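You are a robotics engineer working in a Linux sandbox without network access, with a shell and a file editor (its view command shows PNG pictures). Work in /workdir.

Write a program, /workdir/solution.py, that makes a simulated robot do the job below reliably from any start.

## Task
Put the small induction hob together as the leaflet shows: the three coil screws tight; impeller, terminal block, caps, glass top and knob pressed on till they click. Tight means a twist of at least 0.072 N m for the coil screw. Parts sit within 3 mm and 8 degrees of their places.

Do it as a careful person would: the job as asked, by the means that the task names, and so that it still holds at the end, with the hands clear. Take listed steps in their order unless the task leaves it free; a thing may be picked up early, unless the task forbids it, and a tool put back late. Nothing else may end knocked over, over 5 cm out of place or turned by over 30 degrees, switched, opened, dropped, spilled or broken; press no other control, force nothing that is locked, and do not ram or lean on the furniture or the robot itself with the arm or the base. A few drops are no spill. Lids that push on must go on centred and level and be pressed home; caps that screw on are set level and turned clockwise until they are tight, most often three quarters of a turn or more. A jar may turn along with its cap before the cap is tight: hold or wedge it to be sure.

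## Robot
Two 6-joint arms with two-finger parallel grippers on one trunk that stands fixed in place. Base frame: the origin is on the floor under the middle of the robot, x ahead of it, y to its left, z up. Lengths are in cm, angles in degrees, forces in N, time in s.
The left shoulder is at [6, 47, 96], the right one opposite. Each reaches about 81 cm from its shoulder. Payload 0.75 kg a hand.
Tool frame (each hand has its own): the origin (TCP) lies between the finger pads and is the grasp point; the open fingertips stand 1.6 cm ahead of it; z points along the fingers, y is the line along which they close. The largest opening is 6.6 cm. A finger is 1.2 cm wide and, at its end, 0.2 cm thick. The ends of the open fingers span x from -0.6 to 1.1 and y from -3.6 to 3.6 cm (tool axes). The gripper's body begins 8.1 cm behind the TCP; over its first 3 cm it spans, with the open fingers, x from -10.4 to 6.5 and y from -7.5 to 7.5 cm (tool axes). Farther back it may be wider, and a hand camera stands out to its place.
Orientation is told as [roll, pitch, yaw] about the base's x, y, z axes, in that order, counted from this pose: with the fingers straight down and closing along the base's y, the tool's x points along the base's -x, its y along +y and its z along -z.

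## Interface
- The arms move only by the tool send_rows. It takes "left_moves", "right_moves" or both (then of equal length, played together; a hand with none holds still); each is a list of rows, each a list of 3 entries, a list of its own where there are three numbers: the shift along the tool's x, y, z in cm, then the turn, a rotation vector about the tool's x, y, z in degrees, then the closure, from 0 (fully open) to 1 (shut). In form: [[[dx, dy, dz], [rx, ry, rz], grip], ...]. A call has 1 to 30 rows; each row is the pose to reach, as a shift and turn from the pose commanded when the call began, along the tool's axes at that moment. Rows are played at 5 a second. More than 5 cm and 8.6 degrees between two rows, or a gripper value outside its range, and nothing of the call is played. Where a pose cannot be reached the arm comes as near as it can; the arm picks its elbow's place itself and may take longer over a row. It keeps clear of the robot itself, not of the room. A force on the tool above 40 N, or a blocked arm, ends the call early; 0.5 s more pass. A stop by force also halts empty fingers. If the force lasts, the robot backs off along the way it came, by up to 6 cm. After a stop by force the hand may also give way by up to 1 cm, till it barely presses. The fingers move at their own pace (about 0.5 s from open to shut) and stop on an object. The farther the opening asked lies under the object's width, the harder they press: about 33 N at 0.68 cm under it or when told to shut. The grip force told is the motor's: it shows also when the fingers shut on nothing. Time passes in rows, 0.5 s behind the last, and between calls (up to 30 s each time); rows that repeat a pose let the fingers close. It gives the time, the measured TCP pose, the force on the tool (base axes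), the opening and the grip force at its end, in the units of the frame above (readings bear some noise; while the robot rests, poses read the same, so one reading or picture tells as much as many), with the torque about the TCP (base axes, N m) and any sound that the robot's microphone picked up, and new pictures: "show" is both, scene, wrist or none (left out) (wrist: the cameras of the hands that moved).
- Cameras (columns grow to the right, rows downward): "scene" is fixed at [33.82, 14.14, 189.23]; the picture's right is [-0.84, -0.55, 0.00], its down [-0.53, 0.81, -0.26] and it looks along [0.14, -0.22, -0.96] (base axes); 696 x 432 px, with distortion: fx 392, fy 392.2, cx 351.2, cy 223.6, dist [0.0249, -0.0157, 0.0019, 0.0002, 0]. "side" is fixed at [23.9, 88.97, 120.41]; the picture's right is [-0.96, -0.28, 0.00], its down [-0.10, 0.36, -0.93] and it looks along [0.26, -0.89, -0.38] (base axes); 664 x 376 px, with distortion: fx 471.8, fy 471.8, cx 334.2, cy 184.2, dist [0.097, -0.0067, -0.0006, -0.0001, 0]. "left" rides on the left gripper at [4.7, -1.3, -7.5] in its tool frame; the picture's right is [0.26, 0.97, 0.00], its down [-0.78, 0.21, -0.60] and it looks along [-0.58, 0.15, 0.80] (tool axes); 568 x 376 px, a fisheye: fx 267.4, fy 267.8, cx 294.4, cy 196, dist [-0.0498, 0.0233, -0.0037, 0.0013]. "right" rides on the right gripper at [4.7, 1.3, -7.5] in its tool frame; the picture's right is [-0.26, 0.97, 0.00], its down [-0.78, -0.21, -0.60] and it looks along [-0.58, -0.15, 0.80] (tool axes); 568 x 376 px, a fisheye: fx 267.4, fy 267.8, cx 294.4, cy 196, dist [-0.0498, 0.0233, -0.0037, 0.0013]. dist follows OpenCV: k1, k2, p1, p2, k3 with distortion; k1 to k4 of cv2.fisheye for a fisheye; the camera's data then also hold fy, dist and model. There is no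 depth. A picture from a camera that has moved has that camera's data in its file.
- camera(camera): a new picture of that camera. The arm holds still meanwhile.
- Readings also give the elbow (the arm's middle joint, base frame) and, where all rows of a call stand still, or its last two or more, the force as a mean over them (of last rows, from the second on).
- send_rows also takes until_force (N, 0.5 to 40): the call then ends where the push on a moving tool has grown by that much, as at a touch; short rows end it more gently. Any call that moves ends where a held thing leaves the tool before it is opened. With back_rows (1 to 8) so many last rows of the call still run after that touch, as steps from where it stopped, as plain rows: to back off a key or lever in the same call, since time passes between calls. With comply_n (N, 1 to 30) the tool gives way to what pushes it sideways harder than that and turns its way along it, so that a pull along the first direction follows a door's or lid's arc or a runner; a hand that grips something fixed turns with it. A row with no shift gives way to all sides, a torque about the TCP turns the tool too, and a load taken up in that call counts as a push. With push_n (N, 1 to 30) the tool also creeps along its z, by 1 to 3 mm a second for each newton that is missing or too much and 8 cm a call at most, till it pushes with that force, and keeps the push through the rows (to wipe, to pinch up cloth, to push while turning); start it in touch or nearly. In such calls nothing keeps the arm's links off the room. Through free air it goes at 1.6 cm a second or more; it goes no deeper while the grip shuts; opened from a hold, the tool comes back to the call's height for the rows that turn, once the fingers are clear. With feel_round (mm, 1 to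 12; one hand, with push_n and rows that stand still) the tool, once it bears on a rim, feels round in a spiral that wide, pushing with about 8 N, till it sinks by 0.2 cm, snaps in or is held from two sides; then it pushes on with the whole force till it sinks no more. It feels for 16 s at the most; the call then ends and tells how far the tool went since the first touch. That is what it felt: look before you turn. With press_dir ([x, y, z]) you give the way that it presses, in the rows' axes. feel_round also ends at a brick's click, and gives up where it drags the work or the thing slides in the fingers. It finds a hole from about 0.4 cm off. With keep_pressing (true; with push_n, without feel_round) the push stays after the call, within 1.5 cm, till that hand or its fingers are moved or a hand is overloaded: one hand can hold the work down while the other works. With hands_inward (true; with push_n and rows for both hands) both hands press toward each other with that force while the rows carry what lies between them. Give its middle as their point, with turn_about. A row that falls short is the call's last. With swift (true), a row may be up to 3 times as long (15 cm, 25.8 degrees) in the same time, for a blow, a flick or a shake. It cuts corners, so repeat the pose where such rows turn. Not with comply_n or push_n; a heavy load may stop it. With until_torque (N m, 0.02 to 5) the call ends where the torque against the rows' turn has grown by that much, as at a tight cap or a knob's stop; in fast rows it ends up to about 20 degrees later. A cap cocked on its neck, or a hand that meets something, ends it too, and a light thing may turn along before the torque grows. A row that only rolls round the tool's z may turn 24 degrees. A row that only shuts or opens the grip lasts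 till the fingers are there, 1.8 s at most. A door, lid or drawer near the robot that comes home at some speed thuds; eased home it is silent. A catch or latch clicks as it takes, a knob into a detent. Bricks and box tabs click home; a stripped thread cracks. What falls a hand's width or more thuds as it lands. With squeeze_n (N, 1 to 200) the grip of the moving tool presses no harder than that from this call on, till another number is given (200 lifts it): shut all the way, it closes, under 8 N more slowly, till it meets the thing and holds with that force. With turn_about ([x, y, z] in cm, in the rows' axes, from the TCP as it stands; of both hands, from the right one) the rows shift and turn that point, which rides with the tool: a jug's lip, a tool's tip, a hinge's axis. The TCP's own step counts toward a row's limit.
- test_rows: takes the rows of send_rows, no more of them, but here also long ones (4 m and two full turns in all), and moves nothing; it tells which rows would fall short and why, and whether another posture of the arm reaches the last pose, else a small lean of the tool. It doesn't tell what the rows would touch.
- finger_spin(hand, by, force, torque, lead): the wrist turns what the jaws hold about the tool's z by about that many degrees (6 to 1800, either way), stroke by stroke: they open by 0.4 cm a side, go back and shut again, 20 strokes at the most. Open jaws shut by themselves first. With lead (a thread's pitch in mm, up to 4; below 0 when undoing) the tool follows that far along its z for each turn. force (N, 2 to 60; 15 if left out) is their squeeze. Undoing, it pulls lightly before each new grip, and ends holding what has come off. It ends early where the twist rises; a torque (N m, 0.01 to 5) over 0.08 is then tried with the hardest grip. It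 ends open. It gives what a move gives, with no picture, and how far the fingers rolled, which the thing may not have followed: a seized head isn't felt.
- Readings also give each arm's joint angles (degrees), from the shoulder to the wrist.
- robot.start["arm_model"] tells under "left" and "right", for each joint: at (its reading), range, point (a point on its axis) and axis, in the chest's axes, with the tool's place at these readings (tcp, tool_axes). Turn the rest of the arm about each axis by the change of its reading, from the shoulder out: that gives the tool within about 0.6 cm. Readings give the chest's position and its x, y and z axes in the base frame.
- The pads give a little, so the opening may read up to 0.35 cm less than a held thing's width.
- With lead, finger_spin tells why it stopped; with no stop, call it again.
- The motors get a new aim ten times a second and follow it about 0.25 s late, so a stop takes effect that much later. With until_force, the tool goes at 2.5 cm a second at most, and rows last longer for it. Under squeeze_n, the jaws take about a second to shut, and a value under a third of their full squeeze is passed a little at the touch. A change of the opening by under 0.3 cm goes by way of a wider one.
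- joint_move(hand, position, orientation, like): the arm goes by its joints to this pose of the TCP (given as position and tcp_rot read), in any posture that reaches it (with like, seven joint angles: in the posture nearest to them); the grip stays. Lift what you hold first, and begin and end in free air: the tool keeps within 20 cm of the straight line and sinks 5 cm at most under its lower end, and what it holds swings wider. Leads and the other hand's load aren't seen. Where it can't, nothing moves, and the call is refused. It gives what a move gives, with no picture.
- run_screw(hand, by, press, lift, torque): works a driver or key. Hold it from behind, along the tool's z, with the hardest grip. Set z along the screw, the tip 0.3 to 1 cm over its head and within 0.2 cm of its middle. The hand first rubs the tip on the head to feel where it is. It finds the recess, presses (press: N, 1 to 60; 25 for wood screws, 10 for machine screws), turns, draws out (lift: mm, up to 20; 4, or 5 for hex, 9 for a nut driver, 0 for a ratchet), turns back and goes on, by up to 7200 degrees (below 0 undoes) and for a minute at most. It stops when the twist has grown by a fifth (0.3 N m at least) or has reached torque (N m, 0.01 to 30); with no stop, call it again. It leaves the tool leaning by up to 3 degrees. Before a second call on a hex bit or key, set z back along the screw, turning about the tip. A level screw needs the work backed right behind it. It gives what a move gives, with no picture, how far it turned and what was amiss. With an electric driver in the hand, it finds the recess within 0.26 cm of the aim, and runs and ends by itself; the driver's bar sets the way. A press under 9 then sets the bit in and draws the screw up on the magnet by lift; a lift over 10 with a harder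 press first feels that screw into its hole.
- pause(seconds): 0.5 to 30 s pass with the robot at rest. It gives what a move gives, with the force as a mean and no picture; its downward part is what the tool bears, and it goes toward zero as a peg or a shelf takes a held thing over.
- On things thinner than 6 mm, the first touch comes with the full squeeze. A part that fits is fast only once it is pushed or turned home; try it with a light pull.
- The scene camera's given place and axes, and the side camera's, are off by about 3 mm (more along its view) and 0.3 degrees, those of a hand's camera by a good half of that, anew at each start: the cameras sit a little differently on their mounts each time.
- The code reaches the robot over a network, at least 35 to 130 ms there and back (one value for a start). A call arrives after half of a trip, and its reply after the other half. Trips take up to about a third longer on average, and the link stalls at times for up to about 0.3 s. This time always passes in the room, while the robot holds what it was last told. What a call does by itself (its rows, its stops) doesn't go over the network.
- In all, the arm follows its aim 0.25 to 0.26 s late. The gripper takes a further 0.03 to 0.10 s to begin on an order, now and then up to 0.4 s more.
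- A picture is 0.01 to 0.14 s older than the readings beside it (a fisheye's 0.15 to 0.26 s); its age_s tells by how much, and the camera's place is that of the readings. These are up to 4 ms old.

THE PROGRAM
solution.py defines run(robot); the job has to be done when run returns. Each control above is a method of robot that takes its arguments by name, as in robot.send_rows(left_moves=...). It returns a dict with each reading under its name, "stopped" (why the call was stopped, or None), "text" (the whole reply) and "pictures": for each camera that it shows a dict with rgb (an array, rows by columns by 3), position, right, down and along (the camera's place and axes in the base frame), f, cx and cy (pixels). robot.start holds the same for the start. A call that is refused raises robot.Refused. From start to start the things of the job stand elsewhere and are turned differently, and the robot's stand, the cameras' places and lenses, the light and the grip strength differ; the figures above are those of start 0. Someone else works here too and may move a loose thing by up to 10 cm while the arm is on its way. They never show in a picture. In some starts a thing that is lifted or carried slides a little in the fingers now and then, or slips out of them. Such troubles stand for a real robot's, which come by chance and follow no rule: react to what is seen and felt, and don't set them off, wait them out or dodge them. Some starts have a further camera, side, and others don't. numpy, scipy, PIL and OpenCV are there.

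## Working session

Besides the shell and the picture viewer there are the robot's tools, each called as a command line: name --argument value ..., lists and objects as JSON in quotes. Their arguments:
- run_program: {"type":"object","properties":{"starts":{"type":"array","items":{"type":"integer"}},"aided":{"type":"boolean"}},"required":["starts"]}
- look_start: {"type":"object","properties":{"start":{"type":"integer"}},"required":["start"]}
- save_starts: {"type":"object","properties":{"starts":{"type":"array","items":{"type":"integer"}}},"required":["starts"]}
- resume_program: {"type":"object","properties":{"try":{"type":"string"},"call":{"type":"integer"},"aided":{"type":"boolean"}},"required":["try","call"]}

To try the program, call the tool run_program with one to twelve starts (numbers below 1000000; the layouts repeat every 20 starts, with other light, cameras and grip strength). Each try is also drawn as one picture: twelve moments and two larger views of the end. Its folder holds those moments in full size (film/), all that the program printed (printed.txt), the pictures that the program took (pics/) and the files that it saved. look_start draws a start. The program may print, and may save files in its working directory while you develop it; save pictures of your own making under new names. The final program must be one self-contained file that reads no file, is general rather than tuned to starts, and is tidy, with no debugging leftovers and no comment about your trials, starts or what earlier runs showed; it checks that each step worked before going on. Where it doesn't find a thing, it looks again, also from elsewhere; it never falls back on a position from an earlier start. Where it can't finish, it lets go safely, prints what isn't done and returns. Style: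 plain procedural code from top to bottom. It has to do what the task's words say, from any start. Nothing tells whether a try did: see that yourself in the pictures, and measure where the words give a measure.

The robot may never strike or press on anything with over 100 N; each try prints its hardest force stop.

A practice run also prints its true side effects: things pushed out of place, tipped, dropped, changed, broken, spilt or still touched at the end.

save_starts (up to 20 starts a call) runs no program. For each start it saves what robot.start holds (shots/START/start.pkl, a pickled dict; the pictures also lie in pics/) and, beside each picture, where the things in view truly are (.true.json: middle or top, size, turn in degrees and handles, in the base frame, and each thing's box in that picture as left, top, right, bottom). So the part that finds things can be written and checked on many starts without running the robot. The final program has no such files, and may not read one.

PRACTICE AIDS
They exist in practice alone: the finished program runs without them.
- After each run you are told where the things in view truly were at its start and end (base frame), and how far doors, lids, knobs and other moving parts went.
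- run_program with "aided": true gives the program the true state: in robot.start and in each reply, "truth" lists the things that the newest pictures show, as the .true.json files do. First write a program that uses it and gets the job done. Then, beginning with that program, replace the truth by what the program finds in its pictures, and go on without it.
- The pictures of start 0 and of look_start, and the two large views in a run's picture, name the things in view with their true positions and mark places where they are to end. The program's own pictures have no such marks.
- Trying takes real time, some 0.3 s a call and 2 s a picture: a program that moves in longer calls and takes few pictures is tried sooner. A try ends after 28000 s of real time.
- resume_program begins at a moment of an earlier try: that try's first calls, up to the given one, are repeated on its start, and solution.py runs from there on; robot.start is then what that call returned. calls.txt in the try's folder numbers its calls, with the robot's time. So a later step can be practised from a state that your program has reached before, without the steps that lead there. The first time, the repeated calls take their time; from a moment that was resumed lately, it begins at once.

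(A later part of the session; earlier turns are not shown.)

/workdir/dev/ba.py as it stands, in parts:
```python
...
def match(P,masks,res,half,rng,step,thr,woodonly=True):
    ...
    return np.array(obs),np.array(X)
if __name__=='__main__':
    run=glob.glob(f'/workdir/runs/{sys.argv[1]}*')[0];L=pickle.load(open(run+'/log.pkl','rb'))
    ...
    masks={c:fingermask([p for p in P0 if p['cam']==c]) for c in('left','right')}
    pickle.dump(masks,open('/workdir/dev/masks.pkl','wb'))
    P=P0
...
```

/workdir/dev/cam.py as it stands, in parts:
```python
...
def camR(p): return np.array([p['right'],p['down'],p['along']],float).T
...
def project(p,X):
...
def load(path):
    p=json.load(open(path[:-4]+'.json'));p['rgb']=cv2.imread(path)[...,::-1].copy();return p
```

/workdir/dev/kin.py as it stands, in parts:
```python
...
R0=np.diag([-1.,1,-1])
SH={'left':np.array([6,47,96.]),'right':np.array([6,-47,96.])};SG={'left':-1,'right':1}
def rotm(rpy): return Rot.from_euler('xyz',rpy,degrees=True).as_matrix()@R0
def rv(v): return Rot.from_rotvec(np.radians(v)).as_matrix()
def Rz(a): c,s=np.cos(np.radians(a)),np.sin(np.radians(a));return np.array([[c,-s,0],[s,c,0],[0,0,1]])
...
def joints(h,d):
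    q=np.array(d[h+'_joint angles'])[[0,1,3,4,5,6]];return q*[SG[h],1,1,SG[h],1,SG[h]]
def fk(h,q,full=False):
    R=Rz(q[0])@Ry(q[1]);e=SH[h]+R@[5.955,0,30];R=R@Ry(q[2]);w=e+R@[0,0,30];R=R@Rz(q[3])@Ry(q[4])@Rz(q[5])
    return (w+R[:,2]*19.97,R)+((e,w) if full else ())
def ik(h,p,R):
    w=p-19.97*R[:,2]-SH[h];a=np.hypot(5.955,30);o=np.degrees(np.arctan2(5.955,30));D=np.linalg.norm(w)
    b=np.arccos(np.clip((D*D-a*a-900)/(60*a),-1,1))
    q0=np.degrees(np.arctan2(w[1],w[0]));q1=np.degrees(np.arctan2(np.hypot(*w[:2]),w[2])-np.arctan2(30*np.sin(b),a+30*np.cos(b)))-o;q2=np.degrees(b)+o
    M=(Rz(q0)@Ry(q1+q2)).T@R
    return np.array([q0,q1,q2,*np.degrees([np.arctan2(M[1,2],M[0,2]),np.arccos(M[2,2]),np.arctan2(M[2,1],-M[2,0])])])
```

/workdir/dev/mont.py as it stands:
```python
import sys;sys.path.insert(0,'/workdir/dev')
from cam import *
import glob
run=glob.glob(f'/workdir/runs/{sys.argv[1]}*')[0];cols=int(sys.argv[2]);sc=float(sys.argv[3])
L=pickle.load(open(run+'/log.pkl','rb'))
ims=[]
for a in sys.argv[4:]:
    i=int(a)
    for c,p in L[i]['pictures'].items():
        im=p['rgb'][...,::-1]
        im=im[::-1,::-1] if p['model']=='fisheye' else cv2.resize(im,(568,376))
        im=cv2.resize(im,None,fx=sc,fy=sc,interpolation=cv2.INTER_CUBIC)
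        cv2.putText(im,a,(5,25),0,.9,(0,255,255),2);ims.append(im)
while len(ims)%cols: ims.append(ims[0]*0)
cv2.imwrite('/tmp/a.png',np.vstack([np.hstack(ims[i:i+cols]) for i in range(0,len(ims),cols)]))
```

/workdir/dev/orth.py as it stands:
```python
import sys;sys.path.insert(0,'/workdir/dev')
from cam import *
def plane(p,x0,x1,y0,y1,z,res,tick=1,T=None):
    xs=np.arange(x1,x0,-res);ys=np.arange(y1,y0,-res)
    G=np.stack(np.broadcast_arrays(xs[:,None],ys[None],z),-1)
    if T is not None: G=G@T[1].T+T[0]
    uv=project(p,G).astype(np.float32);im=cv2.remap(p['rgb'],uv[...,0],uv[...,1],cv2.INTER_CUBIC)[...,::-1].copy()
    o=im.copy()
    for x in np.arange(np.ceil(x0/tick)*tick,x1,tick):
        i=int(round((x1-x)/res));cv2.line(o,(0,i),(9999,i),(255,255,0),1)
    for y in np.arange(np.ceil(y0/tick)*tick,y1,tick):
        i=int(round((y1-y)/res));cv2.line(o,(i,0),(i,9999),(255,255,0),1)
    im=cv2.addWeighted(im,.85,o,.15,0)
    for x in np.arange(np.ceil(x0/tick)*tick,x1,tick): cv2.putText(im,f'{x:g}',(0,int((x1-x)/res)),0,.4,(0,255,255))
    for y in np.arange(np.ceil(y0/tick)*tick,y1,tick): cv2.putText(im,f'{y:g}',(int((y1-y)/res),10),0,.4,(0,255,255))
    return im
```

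View /tmp/a.png

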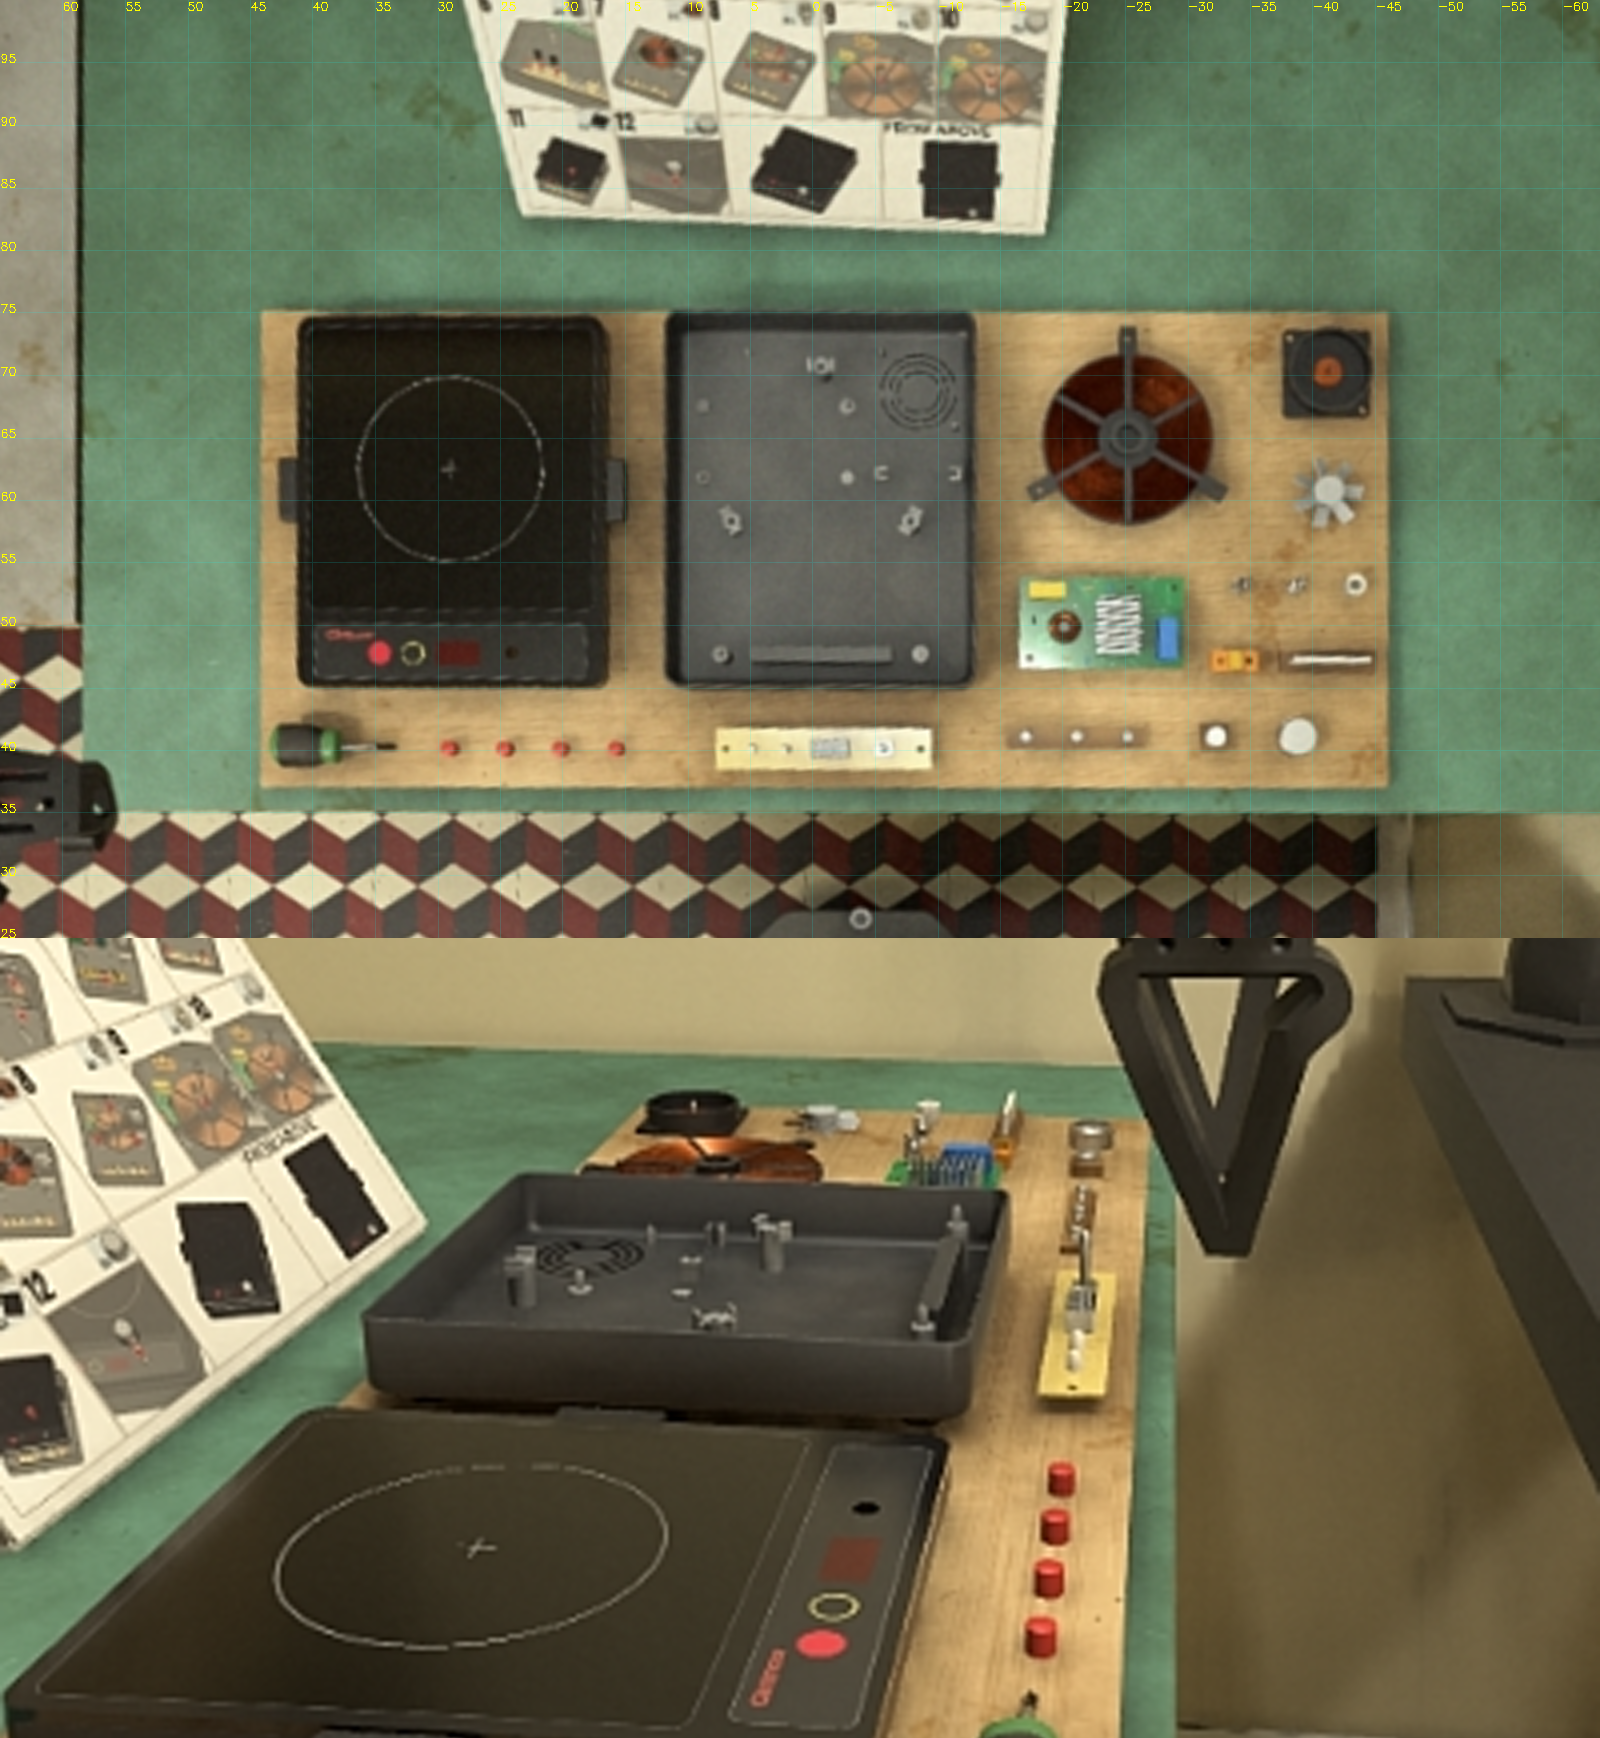

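```bash
cd /workdir; cat dev/kin.py > dev/x1.py; cat >> dev/x1.py <<'E'
import pickle,time
np.set_printoptions(suppress=True,linewidth=200)
LOG=[];CMD={};GR={'left':0,'right':0};S={}
def note(r,tag=''):
    if 'time' in r: S['last']=r
    d={k:v for k,v in {**S['last'],**r}.items() if k!='pictures'}
    d['pictures']={c:dict(p) for c,p in (r.get('pictures') or {}).items()}
    d['tag']=tag;d['cmd']={h:(p.copy(),R.copy()) for h,(p,R) in CMD.items()}
    LOG.append(d);return r
def read(h): r=S['last'];return np.array(r[h+'_position']),rotm(r[h+'_tcp_rot'])
def begin(robot):
    S['robot']=robot;S['last']=robot.start
    for h in SH: CMD[h]=read(h)
    note(robot.start,'start')
def finish(): pickle.dump(LOG,open('log.pkl','wb'))
def extra(r): return ' | '.join(l for l in r['text'].split('\n') if not any(l.startswith(k) for k in ('time','left_','right_','chest','left joints allow','right joints allow')))
def say(h,r,tag):
    p,R=read(h)
    print(len(LOG)-1,tag,h[0],'t',r['time'],'cmd',CMD[h][0].round(2),'err',(p-CMD[h][0]).round(2),'dq',(ik(h,*CMD[h])-ik(h,p,R)).round(1),'F',r[h+'_ft_force'],'gap',r[h+'_finger_gap'],r[h+'_gripper_force'],r['stopped'] or '',extra(r))
def split(h,p,R):
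    z=R[:,2];ax=np.cross([0,0,-1],z);lean=ax/(np.linalg.norm(ax)+1e-12)*np.degrees(np.arccos(np.clip(-z[2],-1,1)))
    M=rv(lean).T@R@R0;w=p-19.97*z;az=np.degrees(np.arctan2(*(w-SH[h])[1::-1]))
    return np.r_[w,lean,az+(np.degrees(np.arctan2(M[1,0],M[0,0]))-az+180)%360-180]
def join(v): R=rv(v[3:6])@Rz(v[6])@R0;return v[:3]+19.97*R[:,2],R
def rows(h,poses,g=None):
    p0,Ra=CMD[h];return [[list(Ra.T@(p-p0)),list(np.degrees(Rot.from_matrix(Ra.T@R).as_rotvec())),GR[h]] for p,R in poses]
def play(h,poses,show='none',tag='',**kw):
    for i in range(0,len(poses),20):
        ps=poses[i:i+20]
        r=S['robot'].send_rows(**{h+'_moves':rows(h,ps)},show=show if i+20>=len(poses) else 'none',**kw)
        CMD[h]=ps[-1];note(r,tag)
        if S.get('v',1): say(h,r,tag)
        if r['stopped']: CMD[h]=read(h);break
    return r
def go(h,p=None,R=None,g=None,step=3.,hold=0,**kw):
    p=CMD[h][0] if p is None else np.array(p,float);R=CMD[h][1] if R is None else R
    if g is not None: GR[h]=g
    a=split(h,*CMD[h]);b=split(h,p,R)
    n=max(1,int(np.ceil(max(np.linalg.norm(p-CMD[h][0])/step,np.linalg.norm((b-a)[3:])/7))))
    return play(h,[join(a+(b-a)*min(i,n)/n) for i in range(1,n+1+hold)],**kw)
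def tool(h,p,tilt,spin=0,yaw=None):
    d=np.array(p)-SH[h];az=np.degrees(np.arctan2(d[1],d[0]))
    if yaw is not None: spin=yaw-az
    return rv([0,0,az])@rv([0,-tilt,0])@rv([0,0,spin])@R0
def reach(h,p,R): return np.linalg.norm(np.array(p)-20*R[:,2]-SH[h])
def mintilt(h,p,lim=59):
    for t in range(0,100):
        if reach(h,p,tool(h,p,t))<lim: return t
def snap(c,tag=''): return note(S['robot'].camera(camera=c),tag)
E
cat > dev/e3.py <<'E'
def run(robot):
    begin(robot)
    try:
        go('left',[35,45,100],tool('left',[35,45,100],0))
        h='right'
        def view(p,t=None,s=0,g=None):
            t=max(t or 0,mintilt(h,p))
            go(h,p,tool(h,p,t,s),g=g,hold=2,show='wrist',tag='sv')
        S['v']=0
        for p in [(35,-38,95),(55,-35,95),(52,-20,95),(38,-15,95),(44,-35,83),(50,-30,84),(60,-25,85)]: view(p)
        for s in (-120,-60,60,120): view((48,-26,87),s=s)
        for p in [(45,-12,85),(50,-8,84),(56,-10,85),(62,-10,85),(66,-9,86),(60,-2,86),(55,3,87),(50,-2,86),(40,-8,84),(38,-2,84)]: view(p)
        for s in (-120,-60,60,120): view((53,-12,88),s=s)
        for g in (0,.3,.6,.8,1): view((45,-32,84),g=g)
        view((45,-25,86),g=0)
        S['v']=1
        p=np.array([45,-25,86.])
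        for k in range(3): note(robot.pause(seconds=2));say(h,S['last'],'pause')
        for ax in range(3):
            for d in [1,1,1,1,1,-1,-1,-1,-1,-1,-1,-1]:
                p[ax]+=d*.15;go(h,p)
        p=[50,-13.4,86];R=tool(h,p,0,yaw=0)
        go(h,p,R,g=.5,hold=2,show='wrist')
        go(h,[50,-13.4,79],hold=2,show='wrist')
        go(h,g=1,hold=2,show='both')
        for x in (49,48,47.5): go(h,[x,-13.4,79],step=.3,hold=2)
        snap('scene');snap('side')
        go(h,[48,-13.4,81],step=.3,hold=2);snap('side')
        go(h,[48,-13.4,79],step=.3,hold=2)
        go(h,g=.5,hold=2)
        go(h,[48,-13.4,88],hold=2,show='both')
    finally: finish()
E
cat dev/x1.py dev/e3.py > solution.py
```

```text
(no output)
```

run_program --starts '[17]' --aided true

```text
start 17: the program ran to its end; ended at 131 s after 86 calls; force stops 0; side effects: none; picture: runs/004_start17/film.png
truly, at the start (base frame, cm): cooling fan frame middle [69.8, -41.5, 76.0], turned -90.0 degrees; green power module middle [49.8, -23.5, 77.1], turned -90.0 degrees; key and display strip middle [39.8, -1.5, 78.1], turned -90.0 degrees; touch key spring middle [52.8, -34.5, 76.0], turned -90.0 degrees; touch key spring middle [52.8, -39.0, 76.0], turned -90.0 degrees; air baffle middle [46.8, -41.5, 76.3], turned -90.0 degrees; induction coil middle [65.4, -25.5, 76.8], turned -90.0 degrees; sensor holder middle [52.8, -43.5, 75.9], turned -90.0 degrees; heat sensor middle [40.8, -32.5, 76.0], turned -90.0 degrees; fan impeller middle [60.3, -41.5, 75.9], turned -90.0 degrees; red retaining cap middle [39.8, 15.0, 75.8], turned -90.0 degrees; red retaining cap middle [39.8, 19.4, 75.8], turned -90.0 degrees; red retaining cap middle [39.8, 23.8, 75.8], turned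 -90.0 degrees; red retaining cap middle [39.8, 28.2, 75.8], turned -90.0 degrees; mains terminal block middle [46.8, -34.0, 76.0], turned -90.0 degrees; coil screw middle [40.8, -17.5, 75.8], turned -90.0 degrees
truly, at the end (base frame, cm): cooling fan frame middle [69.8, -41.5, 76.0], turned -90.0 degrees; green power module middle [49.8, -23.5, 77.1], turned -90.0 degrees; key and display strip middle [39.8, -1.5, 78.1], turned -90.0 degrees; touch key spring middle [52.8, -34.5, 76.0], turned -90.0 degrees; touch key spring middle [52.8, -39.0, 76.0], turned -90.0 degrees; air baffle middle [46.8, -41.5, 76.3], turned -90.0 degrees; induction coil middle [65.4, -25.5, 76.8], turned -90.0 degrees; sensor holder middle [52.8, -43.5, 75.9], turned -90.0 degrees; heat sensor middle [40.8, -32.5, 76.0], turned -90.0 degrees; fan impeller middle [60.3, -41.5, 75.9], turned -90.0 degrees; red retaining cap middle [39.8, 15.0, 75.8], turned -90.0 degrees; red retaining cap middle [39.8, 19.4, 75.8], turned -90.0 degrees; red retaining cap middle [39.8, 23.8, 75.8], turned -90.0 degrees; red retaining cap middle [39.8, 28.2, 75.8], turned -90.0 degrees; mains terminal block middle [46.8, -34.0, 76.0], turned -90.0 degrees; coil screw middle [40.8, -17.5, 75.8], turned -90.0 degrees

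65  r t 107.7 cmd [ 44.7 -25.3  86.6] err [-0.12 -0.12 -0.99] dq [-0.  -1.3 -0.   0.2  0.2 -0.1] F [2.6, 1.8, -3.0] gap 6.56 0.0  
66  r t 108.4 cmd [ 44.7  -25.3   86.75] err [-0.15 -0.14 -1.02] dq [-0.  -1.2 -0.1  0.2  0.3 -0.1] F [2.3, 0.8, -3.5] gap 6.56 0.1  
67  r t 109.2 cmd [ 44.7 -25.3  86.6] err [-0.18 -0.16 -0.85] dq [-0.  -1.1 -0.   0.2 -0.1 -0.1] F [3.9, 1.8, -1.4] gap 6.56 0.0  
68  r t 110.0 cmd [ 44.7  -25.3   86.45] err [-0.15 -0.14 -0.69] dq [-0.  -0.9  0.1  0.2 -0.2 -0.1] F [3.8, 2.0, -1.2] gap 6.56 0.1  
69  r t 110.7 cmd [ 44.7 -25.3  86.3] err [-0.08 -0.1  -0.52] dq [-0.  -0.7  0.1  0.2 -0.2 -0.1] F [4.4, 2.5, -1.9] gap 6.56 0.0  
70  r t 111.5 cmd [ 44.7  -25.3   86.15] err [-0.03 -0.07 -0.36] dq [-0.  -0.6  0.3  0.2 -0.4 -0.1] F [1.9, 0.8, -0.9] gap 6.56 0.2  
71  r t 112.2 cmd [ 44.7 -25.3  86. ] err [ 0.08 -0.01 -0.21] dq [-0.  -0.5  0.3  0.2 -0.2 -0.1] F [3.9, 1.4, 0.0] gap 6.56 0.1  
72  r t 113.0 cmd [ 44.7  -25.3   85.85] err [ 0.16  0.03 -0.07] dq [-0.  -0.3  0.4  0.2 -0.1 -0.1] F [3.7, 2.7, 1.2] gap 6.56 0.1  
73  r t 113.7 cmd [ 44.7 -25.3  85.7] err [0.19 0.05 0.06] dq [-0.  -0.2  0.5  0.2 -0.2 -0.1] F [3.3, 1.1, 1.4] gap 6.56 0.0  
74  r t 115.7 cmd [ 50.  -13.4  86. ] err [-0.17 -0.04 -0.21] dq [-0.2  0.  -0.4  0.3  0.1 -0. ] F [-9.0, -6.8, 0.0] gap 3.26 0.0  
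75  r t 117.2 cmd [ 50.  -13.4  79. ] err [0.36 0.11 0.42] dq [ 0.  -0.2  1.3  0.3 -0.7  0.1] F [1.0, 1.2, 2.4] gap 3.26 0.1  
76  r t 118.6 cmd [ 50.  -13.4  79. ] err [0.36 0.09 0.4 ] dq [ 0.  -0.2  1.2  0.4 -0.6  1.1] F [2.4, 2.1, 5.4] gap 0.29 22.2  
77  r t 120.4 cmd [ 49.  -13.4  79. ] err [ 1.11 -0.09  0.42] dq [ 0.6 -0.5  1.9  0.6 -0.1  0.9] F [14.0, 9.1, 3.7] gap 0.29 21.8  
78  r t 122.1 cmd [ 48.  -13.4  79. ] err [ 1.48 -0.45  0.41] dq [ 1.1 -0.6  2.   0.8 -0.2  0.4] F [14.8, 8.7, 3.7] gap 0.28 22.6  
79  r t 123.5 cmd [ 47.5 -13.4  79. ] err [ 1.68 -0.58  0.4 ] dq [ 1.3 -0.6  2.1  0.9 -0.1 -0. ] F [15.1, 7.6, 3.7] gap 0.28 22.4  
82  r t 126.0 cmd [ 48.  -13.4  81. ] err [ 0.03 -0.72 -1.4 ] dq [ 0.4 -1.6  0.1  0.8 -0.2 -1.1] F [-0.7, -1.0, -5.5] gap 0.28 22.0  
84  r t 128.3 cmd [ 48.  -13.4  79. ] err [ 0.36 -0.53  0.39] dq [ 0.4  0.   0.7  0.8 -1.3 -0.8] F [-1.9, -3.3, 10.3] gap 0.28 21.9  
85  r t 129.7 cmd [ 48.  -13.4  79. ] err [ 0.39 -0.17  0.33] dq [ 0.2  0.1  0.5  0.5 -0.3 -0.1] F [-0.2, 0.7, 2.8] gap 3.28 0.1  
86  r t 131.3 cmd [ 48.  -13.4  88. ] err [-0.27 -0.45 -1.73] dq [ 0.  -1.4 -0.8  0.5  0.3 -0.1] F [-0.3, 0.1, -3.5] gap 3.28 0.0
```

```bash
cd /workdir; sed -n 2,32p runs/004_start17/printed.txt | cut -c1-135; cat > /tmp/a.py <<'E'
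import sys;sys.path.insert(0,'/workdir/dev')
from orth import *
L=pickle.load(open('runs/004_start17/log.pkl','rb'))
a=np.hstack([plane(L[i]['pictures']['scene'],35,80,-25,20,79.5,.08,5) for i in (76,80,86)])
b=np.hstack([cv2.resize(L[i]['pictures']['side']['rgb'][100:300,160:420,::-1],(a.shape[1]//3,430),interpolation=cv2.INTER_CUBIC) for i in (81,83,86)])
cv2.imwrite('/tmp/a.png',np.vstack([a,b]))
E
python3 /tmp/a.py
```

```text
35 pause r t 81.3 cmd [ 45. -25.  86.] err [ 0.06 -0.25  0.06] dq [ 0.2  0.2 -0.3  0.2  0.1  0.1] F [-5.3, -2.9, 1.0] gap 6.56 0.1  
36 pause r t 83.9 cmd [ 45. -25.  86.] err [ 0.07 -0.24  0.06] dq [ 0.2  0.2 -0.2  0.2  0.1  0.1] F [-3.3, -3.0, -0.1] gap 6.56 0.0  
37 pause r t 86.4 cmd [ 45. -25.  86.] err [ 0.09 -0.22  0.07] dq [ 0.2  0.2 -0.1  0.2  0.1  0.1] F [-3.8, -2.2, -0.5] gap 6.56 0.1  
38  r t 87.2 cmd [ 45.15 -25.    86.  ] err [-0.04 -0.2   0.02] dq [ 0.1  0.2 -0.4  0.2  0.1 -0. ] F [-5.3, -4.4, -0.2] gap 6.56 0.0  
39  r t 87.9 cmd [ 45.3 -25.   86. ] err [-0.05 -0.13  0.01] dq [ 0.   0.2 -0.3  0.2  0.1 -0.1] F [-5.2, -3.7, -0.8] gap 6.56 0.0  
40  r t 88.7 cmd [ 45.45 -25.    86.  ] err [-0.1  -0.07  0.03] dq [-0.1  0.2 -0.3  0.2  0.1 -0.1] F [-5.5, -3.3, -0.3] gap 6.56 0.0  
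41  r t 89.4 cmd [ 45.6 -25.   86. ] err [-0.15 -0.06  0.05] dq [-0.1  0.3 -0.4  0.2  0.1 -0.1] F [-5.4, -4.2, 0.2] gap 6.56 0.0  
42  r t 90.2 cmd [ 45.75 -25.    86.  ] err [-0.13 -0.11  0.07] dq [-0.   0.3 -0.4  0.2  0.1 -0.1] F [-5.8, -2.8, -0.9] gap 6.56 0.0  
43  r t 91.0 cmd [ 45.6 -25.   86. ] err [ 0.03 -0.1   0.06] dq [ 0.   0.1 -0.   0.2 -0.1  0. ] F [-1.7, -0.1, 1.2] gap 6.56 0.1  
44  r t 91.7 cmd [ 45.45 -25.    86.  ] err [ 0.18 -0.1   0.06] dq [ 0.1 -0.1  0.3  0.2 -0.2  0.1] F [3.4, 0.6, 1.6] gap 6.56 0.1  
45  r t 92.5 cmd [ 45.3 -25.   86. ] err [ 0.25 -0.15 -0.03] dq [ 0.2 -0.3  0.5  0.2 -0.3  0.2] F [3.7, 2.3, 0.7] gap 6.56 0.1  
46  r t 93.2 cmd [ 45.15 -25.    86.  ] err [ 0.34 -0.16 -0.14] dq [ 0.3 -0.6  0.7  0.2 -0.3  0.3] F [4.4, 2.0, -0.2] gap 6.56 0.1  
47  r t 94.0 cmd [ 45. -25.  86.] err [ 0.21 -0.17 -0.42] dq [ 0.2 -0.8  0.4  0.2 -0.   0.2] F [5.7, 2.6, -0.5] gap 6.56 0.1  
48  r t 94.7 cmd [ 44.85 -25.    86.  ] err [ 0.18 -0.18 -0.51] dq [ 0.2 -1.   0.6  0.2 -0.3  0.3] F [5.2, 3.6, -0.9] gap 6.56 0.1  
49  r t 95.5 cmd [ 44.7 -25.   86. ] err [ 0.13 -0.18 -0.72] dq [ 0.2 -1.2  0.5  0.2 -0.2  0.3] F [6.6, 4.1, -1.7] gap 6.56 0.1  
50  r t 96.3 cmd [ 44.7  -24.85  86.  ] err [ 0.08 -0.2  -0.72] dq [ 0.2 -1.1  0.3  0.2  0.   0.2] F [6.1, 3.7, -0.7] gap 6.56 0.1  
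51  r t 97.0 cmd [ 44.7 -24.7  86. ] err [ 0.  -0.2 -0.7] dq [ 0.1 -0.9  0.1  0.2  0.1  0.1] F [1.8, 1.2, -1.6] gap 6.56 0.2  
52  r t 97.8 cmd [ 44.7  -24.55  86.  ] err [-0.01 -0.32 -0.68] dq [ 0.3 -0.8 -0.1  0.2  0.1  0.2] F [1.2, 0.0, -2.4] gap 6.56 0.1  
53  r t 98.5 cmd [ 44.7 -24.4  86. ] err [-0.1  -0.34 -0.66] dq [ 0.2 -0.6 -0.4  0.2  0.3  0.2] F [-1.4, -0.9, -3.0] gap 6.56 0.1  
54  r t 99.3 cmd [ 44.7  -24.25  86.  ] err [-0.15 -0.34 -0.66] dq [ 0.2 -0.5 -0.6  0.2  0.4  0.2] F [-1.0, -0.9, -1.3] gap 6.56 0.1  
55  r t 100.0 cmd [ 44.7 -24.4  86. ] err [-0.14 -0.18 -0.64] dq [ 0.  -0.6 -0.3  0.2  0.2 -0. ] F [0.5, -0.1, -1.6] gap 6.56 0.0  
56  r t 100.8 cmd [ 44.7  -24.55  86.  ] err [-0.13 -0.04 -0.63] dq [-0.1 -0.8 -0.1  0.2  0.1 -0.2] F [1.2, 1.7, -2.5] gap 6.56 0.1  
57  r t 101.5 cmd [ 44.7 -24.7  86. ] err [-0.1  -0.01 -0.61] dq [-0.1 -0.8  0.1  0.2  0.1 -0.3] F [3.3, 1.5, -0.8] gap 6.56 0.0  
58  r t 102.3 cmd [ 44.7  -24.85  86.  ] err [-0.05  0.01 -0.62] dq [-0.1 -0.9  0.2  0.2  0.  -0.3] F [5.8, 3.6, -2.2] gap 6.56 0.0  
59  r t 103.1 cmd [ 44.7 -25.   86. ] err [-0.03  0.   -0.68] dq [-0.1 -1.   0.3  0.2 -0.  -0.1] F [6.7, 4.6, -2.0] gap 6.56 0.1  
60  r t 103.8 cmd [ 44.7  -25.15  86.  ] err [-0.03  0.04 -0.74] dq [-0.2 -1.1  0.3  0.2  0.  -0.2] F [5.6, 3.0, -1.7] gap 6.56 0.0  
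61  r t 104.6 cmd [ 44.7 -25.3  86. ] err [ 0.01 -0.02 -0.7 ] dq [-0.1 -1.1  0.4  0.2 -0.  -0.1] F [6.6, 3.6, -1.6] gap 6.56 0.0  
62  r t 105.4 cmd [ 44.7  -25.3   86.15] err [ 0.   -0.02 -0.8 ] dq [-0.1 -1.2  0.3  0.2  0.1 -0.1] F [5.2, 4.5, -2.8] gap 6.56 0.0  
63  r t 106.2 cmd [ 44.7 -25.3  86.3] err [ 0.   -0.02 -0.92] dq [-0.1 -1.2  0.1  0.2  0.5 -0.1] F [4.5, 2.9, -2.3] gap 6.56 0.1  
64  r t 106.9 cmd [ 44.7  -25.3   86.45] err [-0.07 -0.1  -0.95] dq [-0.  -1.3  0.1  0.2  0.2 -0.1] F [2.5, 2.0, -3.2] gap 6.56 0.1  
65  r t 107.7 cmd [ 44.7 -25.3  86.6] err [-0.12 -0.12 -0.99] dq [-0.  -1.3 -0.   0.2  0.2 -0.1] F [2.6, 1.8, -3.0] gap 6.56 0.0  Traceback (most recent call last):
  File "/tmp/a.py", line 5, in <module>
    b=np.hstack([cv2.resize(L[i]['pictures']['side']['rgb'][100:300,160:420,::-1],(a.shape[1]//3,430),interpolation=cv2.INTER_CUBIC) for i in (81,83,86)])
                            ~~~~~~~~~~~~~~~~^^^^^^^^
KeyError: 'side'
```

View /tmp/a.png

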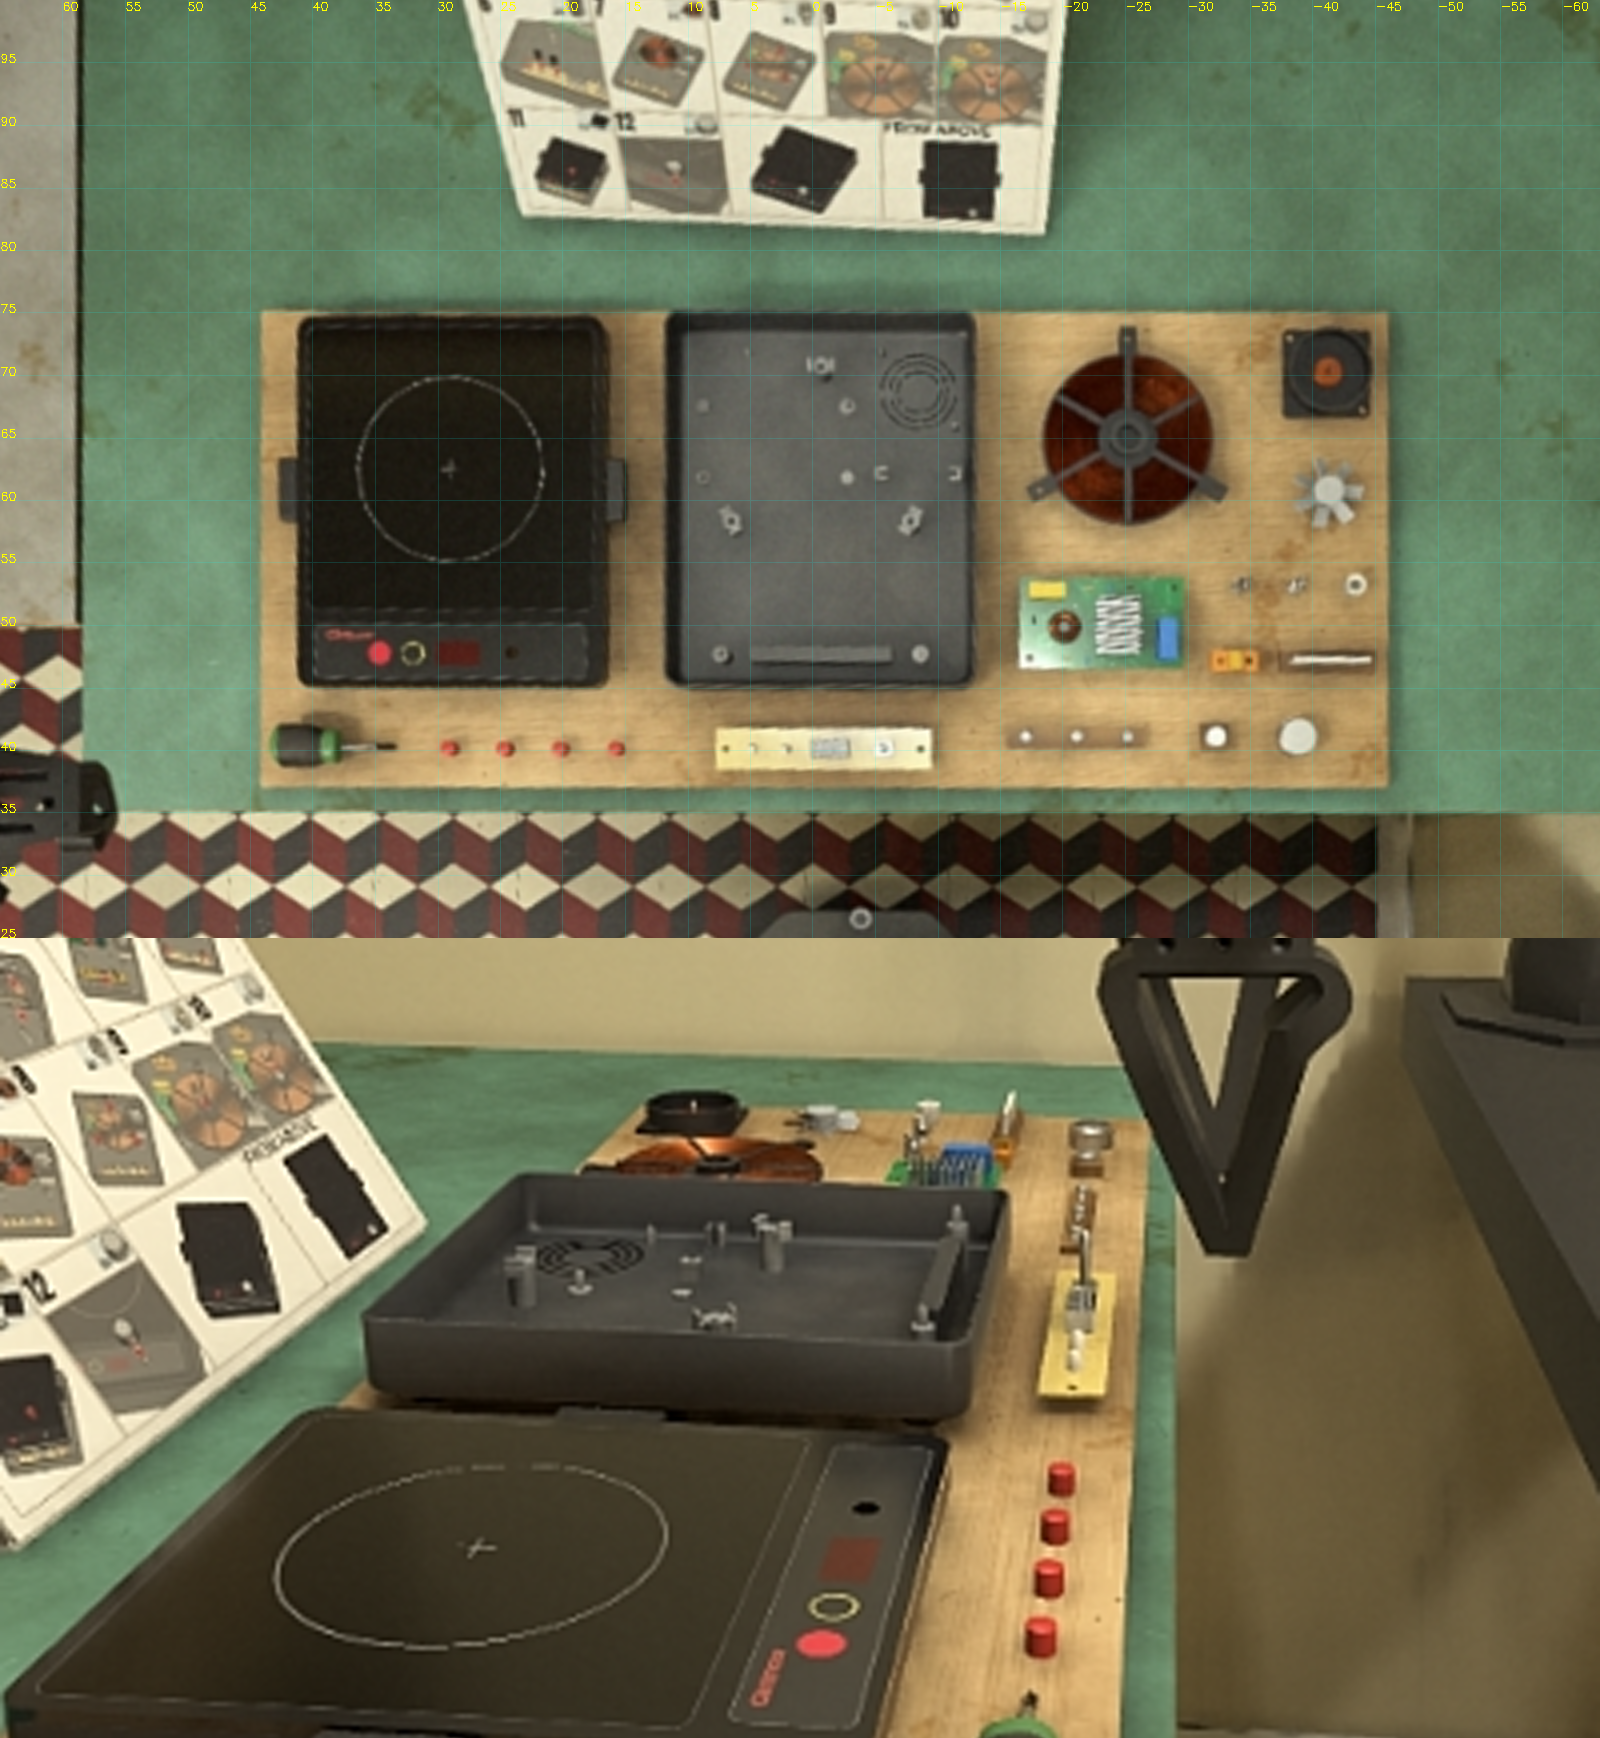

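```bash
cd /workdir; sed -i 's/for i in (81,83,86)/for i in (81,83,83)/' /tmp/a.py; python3 /tmp/a.py && echo ok
```

```text
ok
```

View /tmp/a.png

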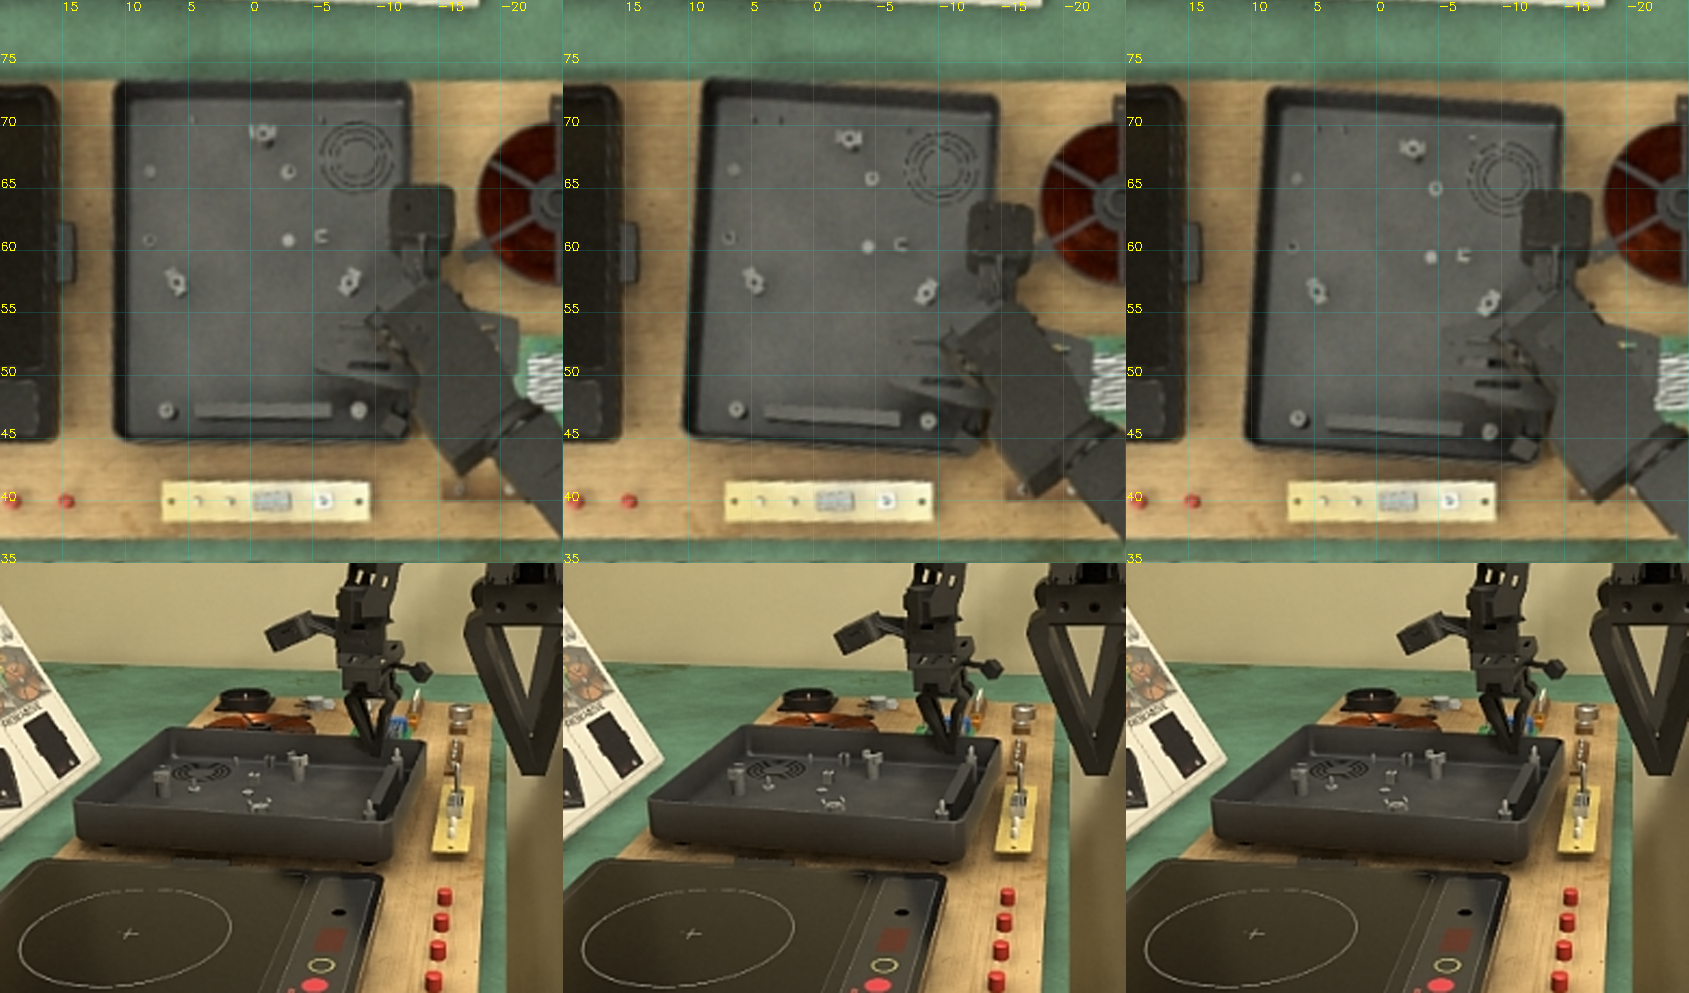

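```bash
cd /workdir
grep -o '{"name": "glass[^}]*}' shots/14/pics/000_scene.true.json; python3 - <<'E'
import json,glob,pickle
seen={}
for f in glob.glob('/workdir/shots/*/pics/*.true.json'):
    for t in json.load(open(f))['things']: seen[t['name']]=t
for f in glob.glob('/workdir/runs/*/log.pkl'):
    for d in pickle.load(open(f,'rb')):
        for t in d.get('truth') or []: seen[t['name']]=t
print(list(seen))
E
cat > dev/kba2.py <<'E'
# kinematic bundle adjustment straight on grain matches; writes calibrated pictures
import sys;sys.path.insert(0,'/workdir/dev')
from ba import *;from kin import *
np.set_printoptions(suppress=True,linewidth=160)
NP=17
SIG=np.r_[.3,.3,.3,3,.5,3,.3,.3,[.1]*3,[.25]*3,[.25]*3]
def model(p,x):
    h=p['cam'];q0=p['raw'];t,R,q=p['t'],p['R'],p['q']
    a,A,e,w=fk(h,q,True);r=lambda v:np.hypot(*(v-SH[h])[:2])
    b,B=fk(h,q+x[:6]+np.array([0,x[6]*(r(w)+r(e))/70,x[7]*(r(w)-r(e))/30,0,0,0]));b=b+x[8:11]
    Rd=B@A.T;o=dict(p);o['position']=t+b-a+Rd@(q0['position']-t)+B@x[11:14];o['right'],o['down'],o['along']=(Rd@camR(q0)@rv(x[14:17])).T
    o['tcp']=(t+b-a,Rd@R);return o
def gather(run):
    L=pickle.load(open(glob.glob(f'/workdir/runs/{run}*')[0]+'/log.pkl','rb'))
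    return [dict(p,cam=c,idx=(run,i),tag=d['tag'],raw={k:v for k,v in p.items() if k!='rgb'},t=np.array(d[c+'_position']),R=rotm(d[c+'_tcp_rot']),q=joints(c,d),gap=d[c+'_finger_gap']) for i,d in enumerate(L) for c,p in d['pictures'].items() if c in SH]
if __name__=='__main__':
    A=sum([gather(r) for r in sys.argv[2:]],[]);P0=[p for p in A if p['gap']>6.4 and p['tag'] in('sv','start') and not(p['idx'][0]=='003' and 28<=p['idx'][1]<=31)]
    masks=pickle.load(open('/workdir/dev/masks.pkl','rb'));x={h:np.zeros(NP) for h in SH};off={'left':0,'right':NP}
    for a in [(.25,12,9,8,.6,False),(.2,12,5,10,.6,False),(.1,16,7,20,.55),(.08,14,3,18,.55)]:
        obs,X=match([model(p,x[p['cam']]) for p in P0],masks,*a);ci=obs[:,0].astype(int);pi=obs[:,1].astype(int)
        for it in range(8):
            r=np.zeros((len(obs),2));J=np.zeros((len(obs),2,NP+2));cols=np.zeros((len(obs),NP+2),int)
            for c,p in enumerate(P0):
                k=ci==c;h=p['cam']
                if not k.any(): continue
                m=model(p,x[h]);Y=X[pi[k]];u=project(m,Y);r[k]=obs[k,2:]-u
                for j in range(NP): J[k,:,j]=(project(model(p,x[h]+np.eye(NP)[j]*1e-4),Y)-u)/1e-4
                for j in range(2): J[k,:,NP+j]=(project(m,Y+np.eye(3)[j]*1e-4)-u)/1e-4
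                cols[k,:NP]=off[h]+np.arange(NP);cols[k,NP:]=2*NP+2*pi[k,None]+np.arange(2)
            e=np.linalg.norm(r,axis=1);w=2/np.sqrt(1+(e/max(.5,1.5*np.median(e)))**2)
            M=sp.csr_matrix(((J*w[:,None,None]).ravel(),(np.repeat(np.arange(2*len(obs)),NP+2),np.repeat(cols[:,None],2,1).ravel())),shape=(2*len(obs),2*NP+2*len(X)))
            pw=np.r_[1/SIG,1/SIG,np.full(2*len(X),1e-3)]
            d=spl.spsolve((M.T@M+sp.diags(pw**2)).tocsc(),M.T@(r*w[:,None]).ravel()-pw**2*np.r_[x['left'],x['right'],np.zeros(2*len(X))])
            x['left']+=d[:NP];x['right']+=d[NP:2*NP];X[:,:2]+=d[2*NP:].reshape(-1,2)
        print(len(e),np.median(e))
    for h in SH: print(h,x[h].round(3))
    print([(p['idx'][1],round(float(np.median(e[ci==c])),2)) for c,p in enumerate(P0) if (ci==c).sum()>5 and np.median(e[ci==c])>.5])
    pickle.dump(x,open(f'/workdir/dev/cal{sys.argv[1]}.pkl','wb'))
E
time python3 dev/kba2.py 17 003 004
```

```text
{"name": "glass hob top", "centre": [59.0, 27.5, 76.5], "size": [27.2, 29.0, 2.6], "yaw": -90.0, "tilt": 0, "foot_top_z": [75.2, 77.8], "box": [156, 251, 295, 391]}
['cooling fan frame', 'green power module', 'key and display strip', 'touch key spring', 'air baffle', 'induction coil', 'sensor holder', 'heat sensor', 'fan impeller', 'red retaining cap', 'mains terminal block', 'coil screw', 'glass hob top']
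6080 2.3114621227497443
6714 1.7377283735779745
1342 0.39511310751326
4509 0.30272081389942374
left [-0.317  0.142  0.098  2.338  0.831 -5.208  0.132 -0.042 -0.029  0.025  0.042 -0.052  0.187 -0.346 -0.181  0.071 -0.022]
right [-0.33   0.092 -0.02   1.598 -0.055  1.488  0.002 -0.027  0.029 -0.025  0.013  0.199  0.04   0.126 -0.07  -0.14  -0.029]
[(0, 0.73), (39, 0.52), (56, 0.61), (0, 0.73), (14, 0.53)]
real	0m33.392s
user	0m44.992s
sys	0m2.560s
```

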